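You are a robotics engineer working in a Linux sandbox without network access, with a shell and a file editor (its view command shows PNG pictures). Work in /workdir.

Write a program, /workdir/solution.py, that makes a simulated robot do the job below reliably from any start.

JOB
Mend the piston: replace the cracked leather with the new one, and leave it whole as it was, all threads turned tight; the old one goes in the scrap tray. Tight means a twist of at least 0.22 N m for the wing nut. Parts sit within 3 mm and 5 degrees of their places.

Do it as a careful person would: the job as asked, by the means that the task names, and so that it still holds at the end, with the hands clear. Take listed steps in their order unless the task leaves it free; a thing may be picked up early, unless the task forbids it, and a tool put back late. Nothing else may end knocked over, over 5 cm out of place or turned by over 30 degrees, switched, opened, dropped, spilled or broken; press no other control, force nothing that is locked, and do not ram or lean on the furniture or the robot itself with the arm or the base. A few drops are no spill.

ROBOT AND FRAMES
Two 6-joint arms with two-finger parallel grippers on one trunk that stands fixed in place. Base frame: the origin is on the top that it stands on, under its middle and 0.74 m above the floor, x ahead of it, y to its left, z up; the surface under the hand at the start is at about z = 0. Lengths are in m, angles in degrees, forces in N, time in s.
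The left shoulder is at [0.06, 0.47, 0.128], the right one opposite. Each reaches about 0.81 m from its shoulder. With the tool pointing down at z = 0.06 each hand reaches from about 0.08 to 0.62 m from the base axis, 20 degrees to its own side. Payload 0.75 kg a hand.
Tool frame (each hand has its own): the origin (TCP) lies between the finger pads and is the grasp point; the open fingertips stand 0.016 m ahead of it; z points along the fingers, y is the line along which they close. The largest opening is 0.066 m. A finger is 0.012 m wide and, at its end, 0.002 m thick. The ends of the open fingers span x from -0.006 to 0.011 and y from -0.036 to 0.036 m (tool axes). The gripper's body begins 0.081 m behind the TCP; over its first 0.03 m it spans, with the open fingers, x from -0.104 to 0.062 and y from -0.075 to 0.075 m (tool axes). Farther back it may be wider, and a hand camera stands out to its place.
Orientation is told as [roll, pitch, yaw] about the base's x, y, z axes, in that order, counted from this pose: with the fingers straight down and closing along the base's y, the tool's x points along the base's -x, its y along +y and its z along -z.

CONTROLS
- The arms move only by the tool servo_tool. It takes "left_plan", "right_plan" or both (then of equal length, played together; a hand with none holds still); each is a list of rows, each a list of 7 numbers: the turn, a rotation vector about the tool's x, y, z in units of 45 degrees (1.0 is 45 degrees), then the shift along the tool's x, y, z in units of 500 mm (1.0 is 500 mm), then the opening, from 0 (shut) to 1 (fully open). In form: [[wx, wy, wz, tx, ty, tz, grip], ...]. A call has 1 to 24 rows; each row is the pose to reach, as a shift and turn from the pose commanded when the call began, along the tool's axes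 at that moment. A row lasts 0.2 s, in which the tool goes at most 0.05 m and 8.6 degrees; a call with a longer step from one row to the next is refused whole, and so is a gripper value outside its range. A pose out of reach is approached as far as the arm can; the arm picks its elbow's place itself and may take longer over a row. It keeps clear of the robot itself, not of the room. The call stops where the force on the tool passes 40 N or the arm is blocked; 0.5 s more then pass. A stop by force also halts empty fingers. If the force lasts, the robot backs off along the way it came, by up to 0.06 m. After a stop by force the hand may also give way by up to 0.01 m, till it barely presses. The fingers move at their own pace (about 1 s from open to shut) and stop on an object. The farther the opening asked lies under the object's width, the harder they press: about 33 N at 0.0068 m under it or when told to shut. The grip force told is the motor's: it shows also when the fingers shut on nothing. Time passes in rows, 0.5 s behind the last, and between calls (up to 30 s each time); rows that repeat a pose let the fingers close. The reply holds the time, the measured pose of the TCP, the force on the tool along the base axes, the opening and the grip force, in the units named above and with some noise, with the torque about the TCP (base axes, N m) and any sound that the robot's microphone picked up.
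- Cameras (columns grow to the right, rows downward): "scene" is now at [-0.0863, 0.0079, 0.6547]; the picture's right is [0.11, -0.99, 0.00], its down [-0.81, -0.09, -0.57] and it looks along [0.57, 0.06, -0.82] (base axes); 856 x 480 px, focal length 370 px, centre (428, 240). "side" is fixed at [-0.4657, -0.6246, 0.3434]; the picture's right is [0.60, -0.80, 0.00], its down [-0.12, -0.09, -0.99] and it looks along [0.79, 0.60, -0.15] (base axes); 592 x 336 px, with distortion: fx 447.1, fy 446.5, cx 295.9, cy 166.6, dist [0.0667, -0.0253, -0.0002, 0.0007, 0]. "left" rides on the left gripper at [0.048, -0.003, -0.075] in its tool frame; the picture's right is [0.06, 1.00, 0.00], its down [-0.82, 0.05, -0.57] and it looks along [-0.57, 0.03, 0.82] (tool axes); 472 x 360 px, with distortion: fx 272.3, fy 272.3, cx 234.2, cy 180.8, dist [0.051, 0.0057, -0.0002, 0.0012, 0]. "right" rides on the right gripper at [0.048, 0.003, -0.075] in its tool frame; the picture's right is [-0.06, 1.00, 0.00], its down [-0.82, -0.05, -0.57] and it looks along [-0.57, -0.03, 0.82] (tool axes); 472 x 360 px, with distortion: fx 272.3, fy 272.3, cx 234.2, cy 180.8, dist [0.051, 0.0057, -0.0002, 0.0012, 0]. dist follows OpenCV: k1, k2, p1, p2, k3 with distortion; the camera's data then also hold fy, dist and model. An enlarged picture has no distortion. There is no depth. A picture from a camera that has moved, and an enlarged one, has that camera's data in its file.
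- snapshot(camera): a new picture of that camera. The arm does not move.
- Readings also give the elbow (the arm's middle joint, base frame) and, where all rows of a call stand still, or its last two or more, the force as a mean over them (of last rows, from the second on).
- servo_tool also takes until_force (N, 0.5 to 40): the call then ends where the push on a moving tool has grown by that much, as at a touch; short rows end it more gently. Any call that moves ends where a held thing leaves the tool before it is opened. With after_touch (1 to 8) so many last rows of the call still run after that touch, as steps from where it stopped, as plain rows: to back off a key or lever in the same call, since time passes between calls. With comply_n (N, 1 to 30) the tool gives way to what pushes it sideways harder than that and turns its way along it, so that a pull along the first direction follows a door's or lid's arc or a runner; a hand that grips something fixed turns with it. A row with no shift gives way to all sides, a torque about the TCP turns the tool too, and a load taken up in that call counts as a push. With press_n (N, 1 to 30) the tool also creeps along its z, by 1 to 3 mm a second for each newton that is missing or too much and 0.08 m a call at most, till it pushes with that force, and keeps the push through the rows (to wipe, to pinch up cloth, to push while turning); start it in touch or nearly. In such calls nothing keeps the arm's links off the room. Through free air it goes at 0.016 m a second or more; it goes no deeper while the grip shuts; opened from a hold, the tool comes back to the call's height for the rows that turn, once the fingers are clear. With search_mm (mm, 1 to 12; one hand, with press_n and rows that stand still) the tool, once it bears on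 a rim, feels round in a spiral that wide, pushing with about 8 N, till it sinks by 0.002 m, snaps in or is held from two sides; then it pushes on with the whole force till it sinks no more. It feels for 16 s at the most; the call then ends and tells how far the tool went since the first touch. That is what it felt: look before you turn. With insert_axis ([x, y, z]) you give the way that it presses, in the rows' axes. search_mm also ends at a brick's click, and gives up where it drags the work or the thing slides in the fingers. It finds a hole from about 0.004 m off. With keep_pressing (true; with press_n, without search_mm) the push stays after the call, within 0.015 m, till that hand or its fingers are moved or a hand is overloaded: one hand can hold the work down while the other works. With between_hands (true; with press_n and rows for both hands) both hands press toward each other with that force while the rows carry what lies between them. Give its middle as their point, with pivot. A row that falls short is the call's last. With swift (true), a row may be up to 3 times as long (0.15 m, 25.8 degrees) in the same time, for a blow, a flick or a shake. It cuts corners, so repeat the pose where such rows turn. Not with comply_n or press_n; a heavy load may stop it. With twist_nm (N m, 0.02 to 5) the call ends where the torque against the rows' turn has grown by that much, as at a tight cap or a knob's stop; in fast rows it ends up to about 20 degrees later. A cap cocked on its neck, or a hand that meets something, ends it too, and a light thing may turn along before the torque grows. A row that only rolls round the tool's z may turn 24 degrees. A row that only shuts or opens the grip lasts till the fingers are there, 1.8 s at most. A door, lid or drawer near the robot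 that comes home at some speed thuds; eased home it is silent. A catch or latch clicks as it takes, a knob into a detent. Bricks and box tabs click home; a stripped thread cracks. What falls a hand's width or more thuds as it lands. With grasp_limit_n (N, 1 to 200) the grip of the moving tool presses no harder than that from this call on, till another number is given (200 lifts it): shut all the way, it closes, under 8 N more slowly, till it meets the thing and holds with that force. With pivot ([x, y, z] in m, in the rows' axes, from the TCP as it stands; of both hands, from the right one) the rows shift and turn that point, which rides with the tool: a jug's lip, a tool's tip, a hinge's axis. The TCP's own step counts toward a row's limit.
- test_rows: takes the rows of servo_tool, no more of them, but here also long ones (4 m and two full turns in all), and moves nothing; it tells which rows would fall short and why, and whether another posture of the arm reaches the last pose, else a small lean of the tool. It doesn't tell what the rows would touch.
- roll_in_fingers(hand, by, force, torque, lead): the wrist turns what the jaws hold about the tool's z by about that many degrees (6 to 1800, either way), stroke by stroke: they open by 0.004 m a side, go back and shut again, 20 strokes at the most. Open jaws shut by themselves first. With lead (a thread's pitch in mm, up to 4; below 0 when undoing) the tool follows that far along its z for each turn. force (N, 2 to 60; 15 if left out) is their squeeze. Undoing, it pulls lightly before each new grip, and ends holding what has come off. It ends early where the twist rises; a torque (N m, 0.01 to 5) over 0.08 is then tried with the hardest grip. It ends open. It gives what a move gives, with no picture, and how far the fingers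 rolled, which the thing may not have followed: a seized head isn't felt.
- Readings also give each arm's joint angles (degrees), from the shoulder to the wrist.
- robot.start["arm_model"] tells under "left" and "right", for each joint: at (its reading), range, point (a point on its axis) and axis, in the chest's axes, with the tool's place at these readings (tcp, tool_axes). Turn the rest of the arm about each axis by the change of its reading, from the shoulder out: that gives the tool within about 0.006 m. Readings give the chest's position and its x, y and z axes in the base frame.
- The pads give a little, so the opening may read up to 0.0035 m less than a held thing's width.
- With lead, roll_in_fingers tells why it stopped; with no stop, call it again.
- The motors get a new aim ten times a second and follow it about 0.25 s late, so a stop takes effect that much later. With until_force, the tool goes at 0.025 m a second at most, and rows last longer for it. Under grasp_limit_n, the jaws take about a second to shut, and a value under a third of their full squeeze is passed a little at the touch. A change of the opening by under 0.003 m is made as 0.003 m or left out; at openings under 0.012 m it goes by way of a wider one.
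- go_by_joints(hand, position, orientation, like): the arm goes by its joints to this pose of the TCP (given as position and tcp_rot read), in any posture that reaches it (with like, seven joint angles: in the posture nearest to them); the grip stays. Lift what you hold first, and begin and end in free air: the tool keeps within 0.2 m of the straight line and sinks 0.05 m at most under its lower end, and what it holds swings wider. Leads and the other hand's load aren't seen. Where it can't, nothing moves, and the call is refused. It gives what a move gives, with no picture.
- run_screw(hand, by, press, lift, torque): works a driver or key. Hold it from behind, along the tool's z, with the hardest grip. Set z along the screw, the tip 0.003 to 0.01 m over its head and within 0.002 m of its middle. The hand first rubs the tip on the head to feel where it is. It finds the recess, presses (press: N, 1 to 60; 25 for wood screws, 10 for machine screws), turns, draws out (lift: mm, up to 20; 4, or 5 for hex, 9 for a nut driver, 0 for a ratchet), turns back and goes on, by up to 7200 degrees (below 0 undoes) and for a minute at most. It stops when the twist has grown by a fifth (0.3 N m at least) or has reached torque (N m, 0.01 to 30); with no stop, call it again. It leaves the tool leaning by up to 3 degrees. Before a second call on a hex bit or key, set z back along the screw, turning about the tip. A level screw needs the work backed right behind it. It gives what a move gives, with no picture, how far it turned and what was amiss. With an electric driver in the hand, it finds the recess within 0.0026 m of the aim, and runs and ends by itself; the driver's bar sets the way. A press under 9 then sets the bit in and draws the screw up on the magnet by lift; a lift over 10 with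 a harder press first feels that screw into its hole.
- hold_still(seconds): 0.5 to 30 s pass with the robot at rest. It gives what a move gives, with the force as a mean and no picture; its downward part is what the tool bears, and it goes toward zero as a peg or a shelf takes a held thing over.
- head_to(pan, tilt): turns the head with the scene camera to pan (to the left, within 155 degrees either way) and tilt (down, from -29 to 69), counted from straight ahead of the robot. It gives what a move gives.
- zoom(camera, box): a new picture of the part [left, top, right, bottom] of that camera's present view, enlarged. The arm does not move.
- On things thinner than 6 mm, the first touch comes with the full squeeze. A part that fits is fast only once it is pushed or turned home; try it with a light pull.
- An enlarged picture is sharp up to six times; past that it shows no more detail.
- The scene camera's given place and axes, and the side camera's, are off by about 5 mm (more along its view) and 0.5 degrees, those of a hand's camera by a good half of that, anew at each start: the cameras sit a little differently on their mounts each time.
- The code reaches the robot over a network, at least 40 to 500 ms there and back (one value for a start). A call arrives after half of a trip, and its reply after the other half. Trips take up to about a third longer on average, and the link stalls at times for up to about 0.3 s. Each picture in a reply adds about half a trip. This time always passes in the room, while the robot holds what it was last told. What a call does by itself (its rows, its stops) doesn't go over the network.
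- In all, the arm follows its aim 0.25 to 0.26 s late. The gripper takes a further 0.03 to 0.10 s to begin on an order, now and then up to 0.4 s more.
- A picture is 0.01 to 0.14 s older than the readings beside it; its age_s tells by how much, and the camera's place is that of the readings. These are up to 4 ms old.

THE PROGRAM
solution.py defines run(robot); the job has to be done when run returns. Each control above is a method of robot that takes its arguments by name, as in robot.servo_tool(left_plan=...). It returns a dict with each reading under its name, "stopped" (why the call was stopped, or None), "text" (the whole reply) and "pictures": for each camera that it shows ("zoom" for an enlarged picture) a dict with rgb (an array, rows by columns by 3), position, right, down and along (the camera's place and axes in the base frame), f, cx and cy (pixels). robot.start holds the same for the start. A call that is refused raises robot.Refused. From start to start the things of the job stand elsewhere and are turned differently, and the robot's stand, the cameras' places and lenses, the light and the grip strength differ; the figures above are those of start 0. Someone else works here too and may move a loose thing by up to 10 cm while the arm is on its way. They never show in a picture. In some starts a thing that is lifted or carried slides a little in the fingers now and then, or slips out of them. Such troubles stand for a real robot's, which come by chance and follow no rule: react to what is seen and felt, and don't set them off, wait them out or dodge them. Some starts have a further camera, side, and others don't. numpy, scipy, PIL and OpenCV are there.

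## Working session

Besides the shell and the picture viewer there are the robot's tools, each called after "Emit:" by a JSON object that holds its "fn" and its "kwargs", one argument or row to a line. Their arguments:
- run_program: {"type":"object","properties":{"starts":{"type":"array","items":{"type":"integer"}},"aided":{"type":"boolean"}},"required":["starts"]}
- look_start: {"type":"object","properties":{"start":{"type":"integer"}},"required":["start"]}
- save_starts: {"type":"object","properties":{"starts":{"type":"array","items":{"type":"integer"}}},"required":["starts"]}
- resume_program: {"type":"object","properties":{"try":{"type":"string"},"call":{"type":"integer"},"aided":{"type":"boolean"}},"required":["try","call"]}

Start 0 reads:
time_s: 0.0
left_position: [0.2907, 0.2033, 0.2846]
left_tcp_rot: [0.5, 0.4, 0.0]
left_wrist_force: [-0.2, -0.5, -0.6]
left_ft_torque: [-0.03, -0.05, -0.02]
left_finger_gap: 0.0659
left_finger_force: 0.2
left_joint angles: [49.1, 0.2, 0.0, 79.0, 0.0, 101.6, 49.1]
left_elbow: [0.1, 0.424, 0.4278]
right_position: [0.3009, -0.47, 0.326]
right_tcp_rot: [0.0, 0.4, 0.2]
right_wrist_force: [-0.2, 0.3, -0.9]
right_ft_torque: [-0.01, 0.01, -0.01]
right_finger_gap: 0.0659
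right_finger_force: 0.1
right_joint angles: [0.0, -19.2, 0.0, 90.7, 0.0, 108.9, -0.2]
right_elbow: [0.0178, -0.4699, 0.4311]
chest position: [0.0, 0.0001, 0.1281]
chest axes: [[1.0, 0.0, 0.0], [0.0, 1.0, 0.0], [0.0, 0.0, 1.0]]
head pan, tilt: [6.1, 55.0]
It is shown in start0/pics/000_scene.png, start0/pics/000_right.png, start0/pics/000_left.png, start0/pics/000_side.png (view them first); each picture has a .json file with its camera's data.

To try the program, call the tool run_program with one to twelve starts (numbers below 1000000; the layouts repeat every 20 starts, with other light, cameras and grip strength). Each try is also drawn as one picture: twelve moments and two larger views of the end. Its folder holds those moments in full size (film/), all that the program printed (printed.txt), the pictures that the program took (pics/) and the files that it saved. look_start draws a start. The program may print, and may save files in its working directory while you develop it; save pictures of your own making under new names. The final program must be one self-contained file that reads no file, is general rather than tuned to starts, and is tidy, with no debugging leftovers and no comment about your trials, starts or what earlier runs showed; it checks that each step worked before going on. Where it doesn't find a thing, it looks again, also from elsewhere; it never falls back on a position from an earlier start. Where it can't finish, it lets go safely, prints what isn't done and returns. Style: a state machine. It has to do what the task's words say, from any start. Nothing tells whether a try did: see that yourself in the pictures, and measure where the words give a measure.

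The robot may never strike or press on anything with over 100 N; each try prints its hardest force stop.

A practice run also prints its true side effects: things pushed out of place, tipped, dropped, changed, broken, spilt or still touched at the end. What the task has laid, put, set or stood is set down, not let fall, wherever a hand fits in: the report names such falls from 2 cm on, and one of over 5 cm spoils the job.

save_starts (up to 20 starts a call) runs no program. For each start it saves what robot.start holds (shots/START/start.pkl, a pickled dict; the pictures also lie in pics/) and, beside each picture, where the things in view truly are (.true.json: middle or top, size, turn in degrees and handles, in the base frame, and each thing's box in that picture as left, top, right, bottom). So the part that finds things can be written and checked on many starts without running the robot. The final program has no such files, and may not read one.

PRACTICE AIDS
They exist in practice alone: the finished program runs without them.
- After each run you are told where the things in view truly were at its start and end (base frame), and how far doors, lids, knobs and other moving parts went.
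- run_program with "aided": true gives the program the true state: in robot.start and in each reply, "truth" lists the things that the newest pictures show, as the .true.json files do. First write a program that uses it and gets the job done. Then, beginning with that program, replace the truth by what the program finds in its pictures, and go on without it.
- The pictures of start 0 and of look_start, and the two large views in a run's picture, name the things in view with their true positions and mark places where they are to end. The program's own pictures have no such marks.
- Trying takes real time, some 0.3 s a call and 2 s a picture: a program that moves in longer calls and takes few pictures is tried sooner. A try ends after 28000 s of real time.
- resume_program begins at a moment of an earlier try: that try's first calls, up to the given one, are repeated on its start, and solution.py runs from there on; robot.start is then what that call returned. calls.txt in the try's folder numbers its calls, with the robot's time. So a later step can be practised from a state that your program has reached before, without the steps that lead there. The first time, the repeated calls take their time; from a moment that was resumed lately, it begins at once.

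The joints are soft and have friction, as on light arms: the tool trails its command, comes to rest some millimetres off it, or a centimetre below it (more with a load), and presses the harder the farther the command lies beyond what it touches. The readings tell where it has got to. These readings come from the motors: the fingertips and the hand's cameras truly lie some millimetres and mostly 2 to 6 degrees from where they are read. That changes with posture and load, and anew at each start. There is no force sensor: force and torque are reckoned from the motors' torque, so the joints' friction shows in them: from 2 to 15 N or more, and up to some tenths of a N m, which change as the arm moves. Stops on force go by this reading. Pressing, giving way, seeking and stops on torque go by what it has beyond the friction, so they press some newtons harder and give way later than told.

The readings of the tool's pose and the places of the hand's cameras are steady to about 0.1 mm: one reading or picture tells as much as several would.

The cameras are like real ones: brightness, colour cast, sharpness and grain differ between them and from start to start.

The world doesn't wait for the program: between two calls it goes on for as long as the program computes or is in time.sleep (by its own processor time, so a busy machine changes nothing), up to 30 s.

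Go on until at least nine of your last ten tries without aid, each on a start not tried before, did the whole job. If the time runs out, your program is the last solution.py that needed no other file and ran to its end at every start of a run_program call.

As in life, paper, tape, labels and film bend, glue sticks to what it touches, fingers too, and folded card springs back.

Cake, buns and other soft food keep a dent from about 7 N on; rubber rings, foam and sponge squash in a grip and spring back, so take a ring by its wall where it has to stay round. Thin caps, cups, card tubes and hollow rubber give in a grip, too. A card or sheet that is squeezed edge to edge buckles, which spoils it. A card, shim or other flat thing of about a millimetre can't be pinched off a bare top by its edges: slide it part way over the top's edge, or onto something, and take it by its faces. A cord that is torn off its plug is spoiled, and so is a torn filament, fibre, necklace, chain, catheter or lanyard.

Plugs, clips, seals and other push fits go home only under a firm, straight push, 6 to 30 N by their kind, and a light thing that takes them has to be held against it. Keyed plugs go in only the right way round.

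```bash
cd /workdir; ls -laR . | head -50; cat start0/pics/*.json; nproc; free -g; python3 -c "import cv2, scipy, numpy; print(cv2.__version__, scipy.__version__, numpy.__version__)"; python3 --version
```

```text
.:
total 16
drwxr-xr-x  4 agent agent 4096 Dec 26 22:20 .
drwxr-xr-x 22 root  root  4096 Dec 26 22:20 ..
drwxr-xr-x  2 agent agent 4096 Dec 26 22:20 pics
drwxr-xr-x  3 agent agent 4096 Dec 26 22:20 start0

./pics:
total 8
drwxr-xr-x 2 agent agent 4096 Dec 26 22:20 .
drwxr-xr-x 4 agent agent 4096 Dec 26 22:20 ..

./start0:
total 12
drwxr-xr-x 3 agent agent 4096 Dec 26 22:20 .
drwxr-xr-x 4 agent agent 4096 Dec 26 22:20 ..
drwxr-xr-x 2 agent agent 4096 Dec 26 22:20 pics

./start0/pics:
total 1312
drwxr-xr-x 2 agent agent   4096 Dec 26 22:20 .
drwxr-xr-x 3 agent agent   4096 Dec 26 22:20 ..
-rw-r--r-- 1 agent agent    273 Jan  1  1970 000_left.json
-rw-r--r-- 1 agent agent 236189 Jan  1  1970 000_left.png
-rw-r--r-- 1 agent agent    275 Jan  1  1970 000_right.json
-rw-r--r-- 1 agent agent 180711 Jan  1  1970 000_right.png
-rw-r--r-- 1 agent agent    196 Jan  1  1970 000_scene.json
-rw-r--r-- 1 agent agent 546259 Jan  1  1970 000_scene.png
-rw-r--r-- 1 agent agent    277 Jan  1  1970 000_side.json
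-rw-r--r-- 1 agent agent 347475 Jan  1  1970 000_side.png
{"position": [0.2437, 0.2005, 0.3598], "right": [-0.0595, 0.9982, 0.0113], "down": [0.8212, 0.0426, 0.569], "along": [0.5675, 0.0432, -0.8223], "f": 272.3, "cx": 234.2, "cy": 180.8, "fy": 272.3, "dist": [0.051, 0.0057, -0.0002, 0.0012, 0], "model": "radial", "age_s": 0.09}{"position": [0.2542, -0.4673, 0.4021], "right": [0.0568, 0.9984, 0.0006], "down": [0.821, -0.0471, 0.569], "along": [0.5682, -0.0319, -0.8223], "f": 272.3, "cx": 234.2, "cy": 180.8, "fy": 272.3, "dist": [0.051, 0.0057, -0.0002, 0.0012, 0], "model": "radial", "age_s": 0.083}{"position": [-0.0863, 0.0079, 0.6547], "right": [0.1061, -0.9944, 0.0], "down": [-0.815, -0.0869, -0.573], "along": [0.5697, 0.0608, -0.8196], "f": 369.7, "cx": 428.0, "cy": 240.0, "age_s": 0.11}{"position": [-0.4657, -0.6246, 0.3434], "right": [0.604, -0.797, 0.0], "down": [-0.1199, -0.0909, -0.9886], "along": [0.7879, 0.5971, -0.1505], "f": 447.1, "cx": 295.9, "cy": 166.6, "fy": 446.5, "dist": [0.0667, -0.0253, -0.0002, 0.0007, 0], "model": "radial", "age_s": 0.084}2
               total        used        free      shared  buff/cache   available
Mem:               3           0           3           0           0           3
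Swap:              0           0           0
4.12.0 1.16.1 2.3.5
Python 3.13.15
```

View /workdir/start0/pics/000_scene.png

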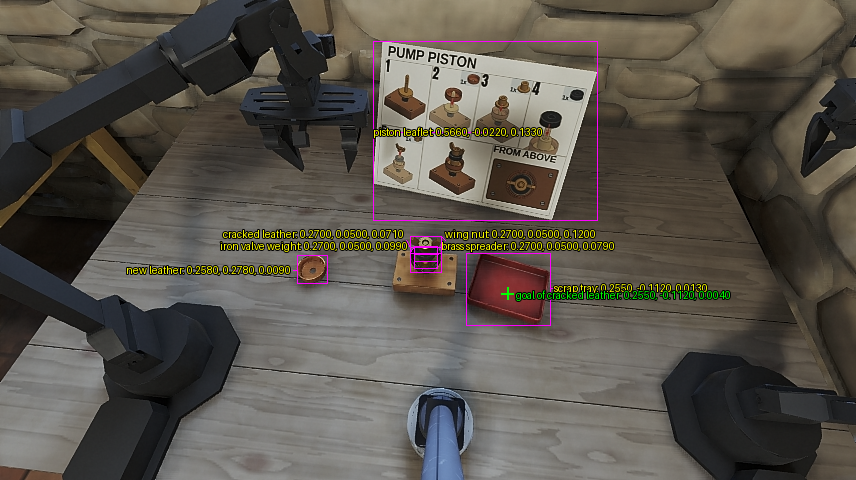

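View /workdir/start0/pics/000_right.png

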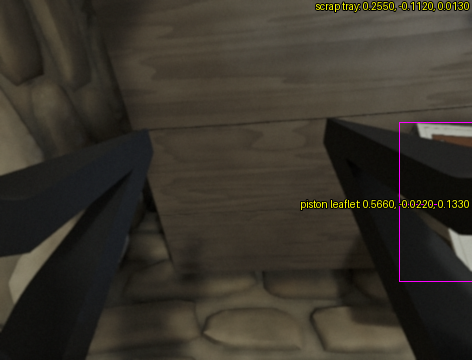

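View /workdir/start0/pics/000_left.png

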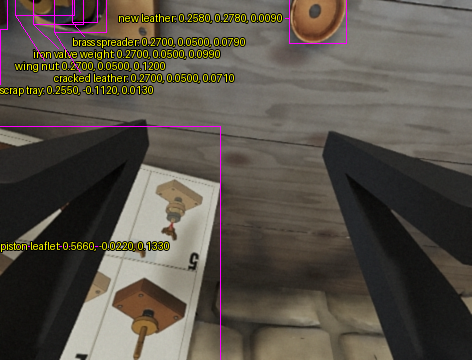

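View /workdir/start0/pics/000_side.png

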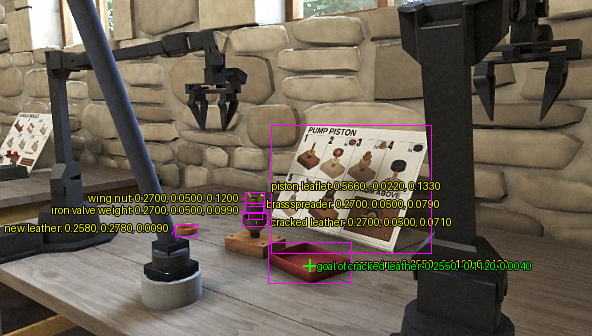

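Emit:
{"fn": "save_starts", "kwargs": {
  "starts": [0,1,2,3,4,5,6,7,8,9,10,11,12,13,14,15,16,17,18,19]
}}

```text
shots/0: start.pkl, pics/000_scene.true.json, pics/000_right.true.json, pics/000_left.true.json, pics/000_side.true.json
shots/1: start.pkl, pics/000_scene.true.json, pics/000_right.true.json, pics/000_left.true.json, pics/000_side.true.json
shots/2: start.pkl, pics/000_scene.true.json, pics/000_right.true.json, pics/000_left.true.json, pics/000_side.true.json
shots/3: start.pkl, pics/000_scene.true.json, pics/000_right.true.json, pics/000_left.true.json, pics/000_side.true.json
shots/4: start.pkl, pics/000_scene.true.json, pics/000_right.true.json, pics/000_left.true.json, pics/000_side.true.json
shots/5: start.pkl, pics/000_scene.true.json, pics/000_right.true.json, pics/000_left.true.json, pics/000_side.true.json
shots/6: start.pkl, pics/000_scene.true.json, pics/000_right.true.json, pics/000_left.true.json, pics/000_side.true.json
shots/7: start.pkl, pics/000_scene.true.json, pics/000_right.true.json, pics/000_left.true.json, pics/000_side.true.json
shots/8: start.pkl, pics/000_scene.true.json, pics/000_right.true.json, pics/000_left.true.json, pics/000_side.true.json
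shots/9: start.pkl, pics/000_scene.true.json, pics/000_right.true.json, pics/000_left.true.json, pics/000_side.true.json
shots/10: start.pkl, pics/000_scene.true.json, pics/000_right.true.json, pics/000_left.true.json, pics/000_side.true.json
shots/11: start.pkl, pics/000_scene.true.json, pics/000_right.true.json, pics/000_left.true.json, pics/000_side.true.json
shots/12: start.pkl, pics/000_scene.true.json, pics/000_right.true.json, pics/000_left.true.json, pics/000_side.true.json
shots/13: start.pkl, pics/000_scene.true.json, pics/000_right.true.json, pics/000_left.true.json, pics/000_side.true.json
shots/14: start.pkl, pics/000_scene.true.json, pics/000_right.true.json, pics/000_left.true.json, pics/000_side.true.json
shots/15: start.pkl, pics/000_scene.true.json, pics/000_right.true.json, pics/000_left.true.json, pics/000_side.true.json
shots/16: start.pkl, pics/000_scene.true.json, pics/000_right.true.json, pics/000_left.true.json, pics/000_side.true.json
shots/17: start.pkl, pics/000_scene.true.json, pics/000_right.true.json, pics/000_left.true.json, pics/000_side.true.json
shots/18: start.pkl, pics/000_scene.true.json, pics/000_right.true.json, pics/000_left.true.json, pics/000_side.true.json
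shots/19: start.pkl, pics/000_scene.true.json, pics/000_right.true.json, pics/000_left.true.json, pics/000_side.true.json
```

```bash
cd /workdir; ls -R shots/0; cat shots/0/pics/000_scene.true.json; python3 -c "
import pickle
s=pickle.load(open('shots/0/start.pkl','rb'))
for k,v in s.items():
    if k=='pictures':
        for c,p in v.items(): print(c,{a:(b.shape if hasattr(b,'shape') else b) for a,b in p.items()})
    else: print(k,repr(v))
"
```

```text
shots/0:
pics
start.pkl

shots/0/pics:
000_left.json
000_left.png
000_left.true.json
000_right.json
000_right.png
000_right.true.json
000_scene.json
000_scene.png
000_scene.true.json
000_side.json
000_side.png
000_side.true.json
{"time_s": 0.0, "things": [{"name": "new leather", "centre": [0.258, 0.278, 0.009], "size": [0.056, 0.056, 0.018], "yaw": 70.0, "tilt": 0, "foot_top_z": [0.0, 0.018], "box": [297, 255, 327, 283]}, {"name": "brass spreader", "centre": [0.27, 0.05, 0.079], "size": [0.044, 0.042, 0.026], "yaw": -90.0, "tilt": 0, "foot_top_z": [0.066, 0.092], "box": [414, 254, 437, 268]}, {"name": "iron valve weight", "centre": [0.27, 0.05, 0.099], "size": [0.04, 0.038, 0.014], "yaw": -90.0, "tilt": 0, "foot_top_z": [0.092, 0.106], "box": [414, 246, 437, 261]}, {"name": "wing nut", "centre": [0.27, 0.05, 0.12], "size": [0.054, 0.024, 0.028], "yaw": -90.0, "tilt": 0, "foot_top_z": [0.106, 0.134], "box": [410, 236, 441, 253]}, {"name": "cracked leather", "centre": [0.27, 0.05, 0.071], "size": [0.056, 0.056, 0.018], "yaw": -90.0, "tilt": 0, "foot_top_z": [0.062, 0.08], "box": [410, 247, 441, 272]}, {"name": "scrap tray", "top": [0.255, -0.112, 0.004], "size": [0.128, 0.098], "yaw": -103.0}, {"name": "piston leaflet", "centre": [0.566, -0.022, 0.133], "size": [0.42, 0.193, 0.265], "yaw": -99.0, "tilt": 0, "foot_top_z":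 [0.0, 0.265], "box": [373, 41, 597, 220]}, {"name": "scrap tray", "centre": [0.255, -0.112, 0.013], "size": [0.14, 0.11, 0.025], "yaw": -103.0, "tilt": 0, "foot_top_z": [0.0, 0.025], "box": [466, 253, 550, 325]}]}stopped None
text 'time_s: 0.0\nleft_position: [0.2907, 0.2033, 0.2846]\nleft_tcp_rot: [0.5, 0.4, 0.0]\nleft_wrist_force: [-0.2, -0.5, -0.6]\nleft_ft_torque: [-0.03, -0.05, -0.02]\nleft_finger_gap: 0.0659\nleft_finger_force: 0.2\nleft_joint angles: [49.1, 0.2, 0.0, 79.0, 0.0, 101.6, 49.1]\nleft_elbow: [0.1, 0.424, 0.4278]\nright_position: [0.3009, -0.47, 0.326]\nright_tcp_rot: [0.0, 0.4, 0.2]\nright_wrist_force: [-0.2, 0.3, -0.9]\nright_ft_torque: [-0.01, 0.01, -0.01]\nright_finger_gap: 0.0659\nright_finger_force: 0.1\nright_joint angles: [0.0, -19.2, 0.0, 90.7, 0.0, 108.9, -0.2]\nright_elbow: [0.0178, -0.4699, 0.4311]\nchest position: [0.0, 0.0001, 0.1281]\nchest axes: [[1.0, 0.0, 0.0], [0.0, 1.0, 0.0], [0.0, 0.0, 1.0]]\nhead pan, tilt: [6.1, 55.0]'
time_s 0.0
left_position [0.2907, 0.2033, 0.2846]
left_tcp_rot [0.5, 0.4, 0.0]
left_wrist_force [-0.2, -0.5, -0.6]
left_ft_torque [-0.03, -0.05, -0.02]
left_finger_gap 0.0659
left_finger_force 0.2
left_joint angles [49.1, 0.2, 0.0, 79.0, 0.0, 101.6, 49.1]
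left_elbow [0.1, 0.424, 0.4278]
right_position [0.3009, -0.47, 0.326]
right_tcp_rot [0.0, 0.4, 0.2]
right_wrist_force [-0.2, 0.3, -0.9]
right_ft_torque [-0.01, 0.01, -0.01]
right_finger_gap 0.0659
right_finger_force 0.1
right_joint angles [0.0, -19.2, 0.0, 90.7, 0.0, 108.9, -0.2]
right_elbow [0.0178, -0.4699, 0.4311]
chest position [0.0, 0.0001, 0.1281]
chest axes [[1.0, 0.0, 0.0], [0.0, 1.0, 0.0], [0.0, 0.0, 1.0]]
head pan, tilt [6.1, 55.0]
scene {'position': (3,), 'right': (3,), 'down': (3,), 'along': (3,), 'f': 369.7, 'cx': 428.0, 'cy': 240.0, 'age_s': 0.11, 'rgb': (480, 856, 3)}
right {'position': (3,), 'right': (3,), 'down': (3,), 'along': (3,), 'f': 272.3, 'cx': 234.2, 'cy': 180.8, 'fy': 272.3, 'dist': (5,), 'model': 'radial', 'age_s': 0.083, 'rgb': (360, 472, 3)}
left {'position': (3,), 'right': (3,), 'down': (3,), 'along': (3,), 'f': 272.3, 'cx': 234.2, 'cy': 180.8, 'fy': 272.3, 'dist': (5,), 'model': 'radial', 'age_s': 0.09, 'rgb': (360, 472, 3)}
side {'position': (3,), 'right': (3,), 'down': (3,), 'along': (3,), 'f': 447.1, 'cx': 295.9, 'cy': 166.6, 'fy': 446.5, 'dist': (5,), 'model': 'radial', 'age_s': 0.084, 'rgb': (336, 592, 3)}
arm_model {'left': {'at': [49.15, 0.19, 0.0, 78.96, 0.02, 101.58, 49.08], 'range': [[-175.0, 175.0], [-104.0, 70.0], [0.0, 0.0], [2.0, 178.0], [-175.0, 175.0], [-105.0, 126.0], [-175.0, 175.0]], 'point': [[0.06, 0.47, -0.048], [0.06, 0.47, 0.0], [0.06, 0.47, 0.0], [0.0996, 0.4242, 0.2998], [0.2281, 0.2756, 0.3375], [0.2923, 0.2013, 0.3563], [0.2915, 0.2023, 0.2516]], 'axis': [[0.0, 0.0, -1.0], [0.7564, 0.6541, 0.0], [0.0, 0.0, 0.0], [0.7564, 0.6541, 0.0], [-0.6424, 0.7429, -0.1882], [0.7564, 0.6541, -0.0003], [0.0085, -0.0094, 0.9999]], 'slides': [False, False, False, False, False, False, False], 'tcp': [0.2907, 0.2032, 0.1566], 'tool_axes':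 [[-1.0, 0.0003, 0.0077], [0.0004, 1.0, 0.0094], [-0.0077, 0.0094, -0.9999]]}, 'right': {'at': [0.02, -19.18, 0.0, 90.73, -0.02, 108.9, -0.2], 'range': [[-175.0, 175.0], [-104.0, 70.0], [0.0, 0.0], [2.0, 178.0], [-175.0, 175.0], [-105.0, 126.0], [-175.0, 175.0]], 'point': [[0.06, -0.47, -0.048], [0.06, -0.47, 0.0], [0.06, -0.47, 0.0], [0.0177, -0.47, 0.3029], [0.2074, -0.4699, 0.3662], [0.3023, -0.4699, 0.3979], [0.3015, -0.4699, 0.2931]], 'axis': [[0.0, 0.0, 1.0], [-0.0004, 1.0, 0.0], [0.0, 0.0, 0.0], [-0.0004, 1.0, 0.0], [0.9486, 0.0004, 0.3164], [-0.0003, 1.0, -0.0003], [-0.0079, -0.0003, -1.0]], 'slides': [False, False, False, False, False, False, False], 'tcp': [0.3008, -0.47, 0.1981], 'tool_axes': [[-1.0, -0.0029, 0.0071], [-0.0029, 1.0, -0.0003], [-0.0071, -0.0003, -1.0]]}}
```

```bash
cd /workdir; python3 -c "
import pickle,json
for i in range(20):
    s=pickle.load(open(f'shots/{i}/start.pkl','rb'))
    t=json.load(open(f'shots/{i}/pics/000_scene.true.json'))
    print(i,s['left_position'],s['left_tcp_rot'],s['right_position'],s['right_tcp_rot'],s['head pan, tilt'],s['chest position'],list(s['pictures']), s['pictures']['scene']['position'],s['pictures']['scene']['f'],s['pictures']['left']['f'])
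    for th in t['things']:
        print('    ',th['name'],th.get('centre',th.get('top')),th['size'],th['yaw'],th.get('tilt'))
"
python3 -c "
from PIL import Image
ims=[Image.open(f'/workdir/shots/{i}/pics/000_scene.png') for i in range(20)]
for k in range(2):
    W=Image.new('RGB',(3*640,4*360))
    for j in range(10):
        W.paste(ims[k*10+j].resize((640,360)),((j%3)*640,(j//3)*360))
    W.save(f'/workdir/pics/sheet{k}.png')
"
```

```text
0 [0.2907, 0.2033, 0.2846] [0.5, 0.4, 0.0] [0.3009, -0.47, 0.326] [0.0, 0.4, 0.2] [6.1, 55.0] [0.0, 0.0001, 0.1281] ['scene', 'right', 'left', 'side'] [-0.0863  0.0079  0.6547] 369.7 272.3
     new leather [0.258, 0.278, 0.009] [0.056, 0.056, 0.018] 70.0 0
     brass spreader [0.27, 0.05, 0.079] [0.044, 0.042, 0.026] -90.0 0
     iron valve weight [0.27, 0.05, 0.099] [0.04, 0.038, 0.014] -90.0 0
     wing nut [0.27, 0.05, 0.12] [0.054, 0.024, 0.028] -90.0 0
     cracked leather [0.27, 0.05, 0.071] [0.056, 0.056, 0.018] -90.0 0
     scrap tray [0.255, -0.112, 0.004] [0.128, 0.098] -103.0 None
     piston leaflet [0.566, -0.022, 0.133] [0.42, 0.193, 0.265] -99.0 0
     scrap tray [0.255, -0.112, 0.013] [0.14, 0.11, 0.025] -103.0 0
1 [0.327, 0.1371, 0.2837] [0.5, 0.5, -0.1] [0.2819, -0.0703, 0.2832] [-0.7, 0.4, 0.1] [-16.6, 44.8] [0.0, 0.0, 0.128] ['scene', 'right', 'left', 'side'] [-0.0794 -0.0241  0.6689] 378.1 272.3
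     new leather [0.367, 0.173, 0.009] [0.056, 0.056, 0.018] 31.0 0
     brass spreader [0.32, 0.05, 0.079] [0.044, 0.042, 0.026] -90.0 0
     iron valve weight [0.32, 0.05, 0.099] [0.04, 0.038, 0.014] -90.0 0
     wing nut [0.32, 0.05, 0.12] [0.054, 0.024, 0.028] -90.0 0
     cracked leather [0.32, 0.05, 0.071] [0.056, 0.056, 0.018] -90.0 0
     scrap tray [0.456, -0.225, 0.004] [0.128, 0.098] -91.0 None
     scrap tray [0.456, -0.225, 0.013] [0.14, 0.11, 0.025] -91.0 0
     piston leaflet [0.654, 0.119, 0.133] [0.42, 0.193, 0.265] -106.0 0
2 [0.3064, 0.2855, 0.2851] [0.4, 0.4, 0.0] [0.2869, -0.0437, 0.2827] [-0.7, 0.4, 0.1] [-15.5, 60.9] [-0.0001, -0.0001, 0.128] ['scene', 'right', 'left', 'side'] [-0.0951 -0.018   0.6474] 330.9 272.3
     new leather [0.219, 0.227, 0.009] [0.056, 0.056, 0.018] 127.0 0
     brass spreader [0.32, 0.1, 0.079] [0.044, 0.042, 0.026] -90.0 0
     iron valve weight [0.32, 0.1, 0.099] [0.04, 0.038, 0.014] -90.0 0
     wing nut [0.32, 0.1, 0.12] [0.054, 0.024, 0.028] -90.0 0
     cracked leather [0.32, 0.1, 0.071] [0.056, 0.056, 0.018] -90.0 0
     scrap tray [0.377, -0.099, 0.004] [0.128, 0.098] -101.0 None
     scrap tray [0.377, -0.099, 0.013] [0.14, 0.11, 0.025] -101.0 0
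     piston leaflet [0.653, 0.001, 0.133] [0.42, 0.193, 0.265] -76.0 0
3 [0.3029, 0.1837, 0.2849] [0.5, 0.3, 0.0] [0.2824, -0.0669, 0.283] [-0.6, 0.3, 0.1] [7.1, 58.5] [-0.0001, -0.0001, 0.1282] ['scene', 'right', 'left', 'side'] [-0.0903  0.0087  0.6503] 360.6 272.3
     new leather [0.301, 0.217, 0.009] [0.056, 0.056, 0.018] -128.0 0
     brass spreader [0.32, 0.05, 0.079] [0.044, 0.042, 0.026] -90.0 0
     iron valve weight [0.32, 0.05, 0.099] [0.04, 0.038, 0.014] -90.0 0
     wing nut [0.32, 0.05, 0.12] [0.054, 0.024, 0.028] -90.0 0
     cracked leather [0.32, 0.05, 0.071] [0.056, 0.056, 0.018] -90.0 0
     scrap tray [0.264, -0.163, 0.004] [0.128, 0.098] -89.0 None
     scrap tray [0.264, -0.163, 0.013] [0.14, 0.11, 0.025] -89.0 0
     piston leaflet [0.528, 0.11, 0.133] [0.42, 0.193, 0.265] -86.0 0
4 [0.2701, 0.1062, 0.2836] [0.7, 0.4, -0.1] [0.264, -0.1207, 0.3144] [-0.6, 0.3, 0.1] [-8.5, 60.3] [-0.0001, 0.0001, 0.128] ['scene', 'right', 'left', 'side'] [-0.0927 -0.01    0.6481] 377.3 272.3
     new leather [0.224, 0.243, 0.009] [0.056, 0.056, 0.018] 37.0 0
     brass spreader [0.27, 0.0, 0.079] [0.044, 0.042, 0.026] -90.0 0
     iron valve weight [0.27, 0.0, 0.099] [0.04, 0.038, 0.014] -90.0 0
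     wing nut [0.27, 0.0, 0.12] [0.054, 0.024, 0.028] -90.0 0
     cracked leather [0.27, 0.0, 0.071] [0.056, 0.056, 0.018] -90.0 0
     scrap tray [0.295, -0.211, 0.004] [0.128, 0.098] -59.0 None
     scrap tray [0.295, -0.211, 0.013] [0.14, 0.11, 0.025] -59.0 0
     piston leaflet [0.602, -0.013, 0.133] [0.42, 0.193, 0.265] -87.0 0
5 [0.2831, 0.0666, 0.2836] [0.6, 0.3, 0.0] [0.3059, -0.1796, 0.2845] [-0.5, 0.4, 0.0] [2.0, 47.6] [0.0001, -0.0002, 0.1281] ['scene', 'right', 'left', 'side'] [-0.0786  0.0029  0.6647] 388.6 272.3
     new leather [0.407, 0.064, 0.009] [0.056, 0.056, 0.018] 50.0 0
     brass spreader [0.32, 0.0, 0.079] [0.044, 0.042, 0.026] -90.0 0
     iron valve weight [0.32, 0.0, 0.099] [0.04, 0.038, 0.014] -90.0 0
     wing nut [0.32, 0.0, 0.12] [0.054, 0.024, 0.028] -90.0 0
     cracked leather [0.32, 0.0, 0.071] [0.056, 0.056, 0.018] -90.0 0
     scrap tray [0.417, -0.264, 0.004] [0.128, 0.098] -79.0 None
     scrap tray [0.417, -0.264, 0.013] [0.14, 0.11, 0.025] -79.0 0
     piston leaflet [0.628, 0.121, 0.133] [0.42, 0.193, 0.265] -100.0 0
6 [0.3692, 0.4694, 0.2851] [0.1, 0.5, 0.1] [0.3006, -0.4697, 0.3258] [0.0, 0.5, -0.1] [-1.1, 68.8] [0.0001, -0.0, 0.1281] ['scene', 'right', 'left', 'side'] [-0.1028 -0.0011  0.6388] 328.4 272.3
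     new leather [0.116, 0.306, 0.009] [0.056, 0.056, 0.018] 133.0 0
     brass spreader [0.17, 0.15, 0.079] [0.044, 0.042, 0.026] -90.0 0
     iron valve weight [0.17, 0.15, 0.099] [0.04, 0.038, 0.014] -90.0 0
     wing nut [0.17, 0.15, 0.12] [0.054, 0.024, 0.028] -90.0 0
     cracked leather [0.17, 0.15, 0.071] [0.056, 0.056, 0.018] -90.0 0
     scrap tray [0.164, -0.12, 0.004] [0.128, 0.098] -116.0 None
     piston leaflet [0.444, 0.212, 0.133] [0.42, 0.193, 0.265] -87.0 0
7 [0.2597, 0.1296, 0.309] [0.5, 0.3, -0.1] [0.2738, -0.097, 0.2837] [-0.6, 0.3, 0.0] [6.8, 54.9] [-0.0, 0.0001, 0.1281] ['scene', 'right', 'left', 'side'] [-0.0863  0.0088  0.6549] 328.7 272.3
     new leather [0.203, 0.2, 0.009] [0.056, 0.056, 0.018] 34.0 0
     brass spreader [0.22, 0.0, 0.079] [0.044, 0.042, 0.026] -90.0 0
     iron valve weight [0.22, 0.0, 0.099] [0.04, 0.038, 0.014] -90.0 0
     wing nut [0.22, 0.0, 0.12] [0.054, 0.024, 0.028] -90.0 0
     cracked leather [0.22, 0.0, 0.071] [0.056, 0.056, 0.018] -90.0 0
     scrap tray [0.232, -0.163, 0.004] [0.128, 0.098] -100.0 None
     scrap tray [0.232, -0.163, 0.013] [0.14, 0.11, 0.025] -100.0 0
     piston leaflet [0.489, 0.084, 0.133] [0.42, 0.193, 0.265] -82.0 0
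8 [0.2741, 0.3546, 0.369] [0.3, 0.3, 0.0] [0.3005, -0.47, 0.3264] [-0.1, 0.4, 0.1] [16.0, 57.1] [0.0, 0.0002, 0.1279] ['scene', 'right', 'left', 'side'] [-0.091   0.0198  0.652 ] 365.8 272.3
     new leather [0.243, 0.327, 0.009] [0.056, 0.056, 0.018] 32.0 0
     brass spreader [0.27, 0.15, 0.079] [0.044, 0.042, 0.026] -90.0 0
     iron valve weight [0.27, 0.15, 0.099] [0.04, 0.038, 0.014] -90.0 0
     wing nut [0.27, 0.15, 0.12] [0.054, 0.024, 0.028] -90.0 0
     cracked leather [0.27, 0.15, 0.071] [0.056, 0.056, 0.018] -90.0 0
     scrap tray [0.222, -0.161, 0.004] [0.128, 0.098] -51.0 None
9 [0.285, 0.0555, 0.2832] [0.7, 0.3, 0.0] [0.313, -0.1666, 0.2839] [-0.5, 0.4, 0.1] [-9.0, 52.5] [0.0001, 0.0001, 0.1278] ['scene', 'right', 'left', 'side'] [-0.0842 -0.0121  0.6579] 392.4 272.3
     new leather [0.379, 0.026, 0.009] [0.056, 0.056, 0.018] 1.0 0
     brass spreader [0.27, 0.0, 0.079] [0.044, 0.042, 0.026] -90.0 0
     iron valve weight [0.27, 0.0, 0.099] [0.04, 0.038, 0.014] -90.0 0
     wing nut [0.27, 0.0, 0.12] [0.054, 0.024, 0.028] -90.0 0
     cracked leather [0.27, 0.0, 0.071] [0.056, 0.056, 0.018] -90.0 0
     scrap tray [0.339, -0.283, 0.004] [0.128, 0.098] -105.0 None
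     scrap tray [0.339, -0.283, 0.013] [0.14, 0.11, 0.025] -105.0 0
     piston leaflet [0.567, 0.114, 0.133] [0.42, 0.193, 0.265] -79.0 0
10 [0.3225, 0.2667, 0.2856] [0.4, 0.3, 0.0] [0.3, -0.4703, 0.3259] [-0.1, 0.5, -0.2] [-19.6, 64.8] [0.0, 0.0, 0.128] ['scene', 'right', 'left', 'side'] [-0.1011 -0.021   0.643 ] 360.2 272.3
     new leather [0.244, 0.221, 0.009] [0.056, 0.056, 0.018] 107.0 0
     brass spreader [0.27, 0.1, 0.079] [0.044, 0.042, 0.026] -90.0 0
     iron valve weight [0.27, 0.1, 0.099] [0.04, 0.038, 0.014] -90.0 0
     wing nut [0.27, 0.1, 0.12] [0.054, 0.024, 0.028] -90.0 0
     cracked leather [0.27, 0.1, 0.071] [0.056, 0.056, 0.018] -90.0 0
     scrap tray [0.237, -0.2, 0.004] [0.128, 0.098] -118.0 None
     piston leaflet [0.551, 0.136, 0.133] [0.42, 0.193, 0.265] -80.0 0
     scrap tray [0.237, -0.2, 0.013] [0.14, 0.11, 0.025] -118.0 0
11 [0.2972, 0.194, 0.2846] [0.5, 0.4, 0.0] [0.2724, -0.1006, 0.2839] [-0.5, 0.4, 0.2] [1.6, 57.4] [-0.0, 0.0, 0.1281] ['scene', 'right', 'left', 'side'] [-0.0886  0.002   0.6516] 368.2 272.3
     new leather [0.436, 0.249, 0.009] [0.056, 0.056, 0.018] 50.0 0
     brass spreader [0.32, 0.05, 0.079] [0.044, 0.042, 0.026] -90.0 0
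     iron valve weight [0.32, 0.05, 0.099] [0.04, 0.038, 0.014] -90.0 0
     wing nut [0.32, 0.05, 0.12] [0.054, 0.024, 0.028] -90.0 0
     cracked leather [0.32, 0.05, 0.071] [0.056, 0.056, 0.018] -90.0 0
     scrap tray [0.267, -0.154, 0.004] [0.128, 0.098] -99.0 None
     scrap tray [0.267, -0.154, 0.013] [0.14, 0.11, 0.025] -99.0 0
     piston leaflet [0.642, -0.031, 0.133] [0.42, 0.193, 0.265] -76.0 0
12 [0.2896, 0.3024, 0.3433] [0.4, 0.4, 0.0] [0.3006, -0.4701, 0.326] [-0.1, 0.4, 0.1] [-20.0, 59.8] [-0.0001, -0.0, 0.1281] ['scene', 'right', 'left', 'side'] [-0.0955 -0.0235  0.6488] 387.6 272.3
     new leather [0.263, 0.043, 0.009] [0.056, 0.056, 0.018] -68.0 0
     brass spreader [0.22, 0.15, 0.079] [0.044, 0.042, 0.026] -90.0 0
     iron valve weight [0.22, 0.15, 0.099] [0.04, 0.038, 0.014] -90.0 0
     wing nut [0.22, 0.15, 0.12] [0.054, 0.024, 0.028] -90.0 0
     cracked leather [0.22, 0.15, 0.071] [0.056, 0.056, 0.018] -90.0 0
     scrap tray [0.247, -0.115, 0.004] [0.128, 0.098] -64.0 None
     piston leaflet [0.482, 0.225, 0.133] [0.42, 0.193, 0.265] -85.0 0
13 [0.323, 0.146, 0.2845] [0.6, 0.3, 0.0] [0.3183, -0.1554, 0.2834] [-0.6, 0.4, 0.1] [-8.2, 53.8] [-0.0, 0.0001, 0.128] ['scene', 'right', 'left', 'side'] [-0.0853 -0.0108  0.6564] 326.7 272.3
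     new leather [0.382, -0.063, 0.009] [0.056, 0.056, 0.018] -87.0 0
     brass spreader [0.32, 0.05, 0.079] [0.044, 0.042, 0.026] -90.0 0
     iron valve weight [0.32, 0.05, 0.099] [0.04, 0.038, 0.014] -90.0 0
     wing nut [0.32, 0.05, 0.12] [0.054, 0.024, 0.028] -90.0 0
     cracked leather [0.32, 0.05, 0.071] [0.056, 0.056, 0.018] -90.0 0
     scrap tray [0.28, -0.266, 0.004] [0.128, 0.098] -72.0 None
     scrap tray [0.28, -0.266, 0.013] [0.14, 0.11, 0.025] -72.0 0
     piston leaflet [0.66, 0.161, 0.133] [0.42, 0.193, 0.265] -80.0 0
14 [0.2807, 0.0749, 0.2835] [0.6, 0.4, -0.1] [0.3028, -0.1843, 0.2848] [-0.5, 0.3, 0.1] [-12.4, 62.3] [0.0, -0.0001, 0.128] ['scene', 'right', 'left', 'side'] [-0.096  -0.0141  0.6457] 314.3 272.3
     new leather [0.13, 0.01, 0.009] [0.056, 0.056, 0.018] -70.0 0
     brass spreader [0.27, 0.0, 0.079] [0.044, 0.042, 0.026] -90.0 0
     iron valve weight [0.27, 0.0, 0.099] [0.04, 0.038, 0.014] -90.0 0
     wing nut [0.27, 0.0, 0.12] [0.054, 0.024, 0.028] -90.0 0
     cracked leather [0.27, 0.0, 0.071] [0.056, 0.056, 0.018] -90.0 0
     scrap tray [0.224, -0.244, 0.004] [0.128, 0.098] -77.0 None
     scrap tray [0.224, -0.244, 0.013] [0.14, 0.11, 0.025] -77.0 0
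     piston leaflet [0.599, -0.092, 0.133] [0.42, 0.193, 0.265] -72.0 0
15 [0.2603, 0.3279, 0.3455] [0.2, 0.3, 0.0] [0.3003, -0.4701, 0.3264] [0.0, 0.4, -0.1] [0.9, 55.5] [-0.0001, 0.0001, 0.1279] ['scene', 'right', 'left', 'side'] [-0.0864  0.0012  0.654 ] 332.6 272.3
     new leather [0.233, 0.259, 0.009] [0.056, 0.056, 0.018] 6.0 0
     brass spreader [0.32, 0.15, 0.079] [0.044, 0.042, 0.026] -90.0 0
     iron valve weight [0.32, 0.15, 0.099] [0.04, 0.038, 0.014] -90.0 0
     wing nut [0.32, 0.15, 0.12] [0.054, 0.024, 0.028] -90.0 0
     cracked leather [0.32, 0.15, 0.071] [0.056, 0.056, 0.018] -90.0 0
     scrap tray [0.247, -0.07, 0.004] [0.128, 0.098] -102.0 None
     piston leaflet [0.56, 0.268, 0.133] [0.42, 0.193, 0.265] -95.0 0
16 [0.3212, 0.1506, 0.2843] [0.6, 0.4, 0.0] [0.2824, -0.0671, 0.2835] [-0.6, 0.3, 0.1] [-19.2, 56.9] [-0.0, -0.0001, 0.1281] ['scene', 'right', 'left', 'side'] [-0.092  -0.0237  0.6523] 320.7 272.3
     new leather [0.149, 0.227, 0.009] [0.056, 0.056, 0.018] -78.0 0
     brass spreader [0.22, 0.05, 0.079] [0.044, 0.042, 0.026] -90.0 0
     iron valve weight [0.22, 0.05, 0.099] [0.04, 0.038, 0.014] -90.0 0
     wing nut [0.22, 0.05, 0.12] [0.054, 0.024, 0.028] -90.0 0
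     cracked leather [0.22, 0.05, 0.071] [0.056, 0.056, 0.018] -90.0 0
     scrap tray [0.18, -0.267, 0.004] [0.128, 0.098] -109.0 None
     piston leaflet [0.546, 0.128, 0.133] [0.42, 0.193, 0.265] -74.0 0
     scrap tray [0.18, -0.267, 0.013] [0.14, 0.11, 0.025] -109.0 0
17 [0.2693, 0.1079, 0.2839] [0.5, 0.4, 0.0] [0.2974, -0.1928, 0.2851] [-0.4, 0.3, 0.1] [5.9, 65.1] [-0.0001, -0.0001, 0.128] ['scene', 'right', 'left', 'side'] [-0.0982  0.0063  0.6426] 361.3 272.3
     new leather [0.123, 0.088, 0.009] [0.056, 0.056, 0.018] -57.0 0
     brass spreader [0.27, 0.0, 0.079] [0.044, 0.042, 0.026] -90.0 0
     iron valve weight [0.27, 0.0, 0.099] [0.04, 0.038, 0.014] -90.0 0
     wing nut [0.27, 0.0, 0.12] [0.054, 0.024, 0.028] -90.0 0
     cracked leather [0.27, 0.0, 0.071] [0.056, 0.056, 0.018] -90.0 0
     scrap tray [0.231, -0.215, 0.004] [0.128, 0.098] -76.0 None
     scrap tray [0.231, -0.215, 0.013] [0.14, 0.11, 0.025] -76.0 0
     piston leaflet [0.59, -0.02, 0.133] [0.42, 0.193, 0.265] -106.0 0
18 [0.2826, 0.0658, 0.2833] [0.7, 0.3, -0.1] [0.2941, -0.1975, 0.2851] [-0.5, 0.3, 0.1] [-3.7, 62.8] [-0.0001, -0.0002, 0.1279] ['scene', 'right', 'left', 'side'] [-0.0951 -0.0042  0.6453] 339.8 272.3
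     new leather [0.14, 0.016, 0.009] [0.056, 0.056, 0.018] 51.0 0
     brass spreader [0.27, 0.0, 0.079] [0.044, 0.042, 0.026] -90.0 0
     iron valve weight [0.27, 0.0, 0.099] [0.04, 0.038, 0.014] -90.0 0
     wing nut [0.27, 0.0, 0.12] [0.054, 0.024, 0.028] -90.0 0
     cracked leather [0.27, 0.0, 0.071] [0.056, 0.056, 0.018] -90.0 0
     scrap tray [0.22, -0.199, 0.004] [0.128, 0.098] -123.0 None
     scrap tray [0.22, -0.199, 0.013] [0.14, 0.11, 0.025] -123.0 0
     piston leaflet [0.603, 0.043, 0.133] [0.42, 0.193, 0.265] -106.0 0
19 [0.3203, 0.1527, 0.2837] [0.7, 0.5, 0.1] [0.2761, -0.0898, 0.2836] [-0.6, 0.4, 0.1] [-10.0, 60.3] [0.0, 0.0, 0.128] ['scene', 'right', 'left', 'side'] [-0.0929 -0.0119  0.6482] 343.4 272.3
     new leather [0.378, 0.227, 0.009] [0.056, 0.056, 0.018] 171.0 0
     brass spreader [0.32, 0.05, 0.079] [0.044, 0.042, 0.026] -90.0 0
     iron valve weight [0.32, 0.05, 0.099] [0.04, 0.038, 0.014] -90.0 0
     wing nut [0.32, 0.05, 0.12] [0.054, 0.024, 0.028] -90.0 0
     cracked leather [0.32, 0.05, 0.071] [0.056, 0.056, 0.018] -90.0 0
     scrap tray [0.327, -0.23, 0.004] [0.128, 0.098] -68.0 None
     scrap tray [0.327, -0.23, 0.013] [0.14, 0.11, 0.025] -68.0 0
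     piston leaflet [0.63, -0.063, 0.133] [0.42, 0.193, 0.265] -102.0 0
```

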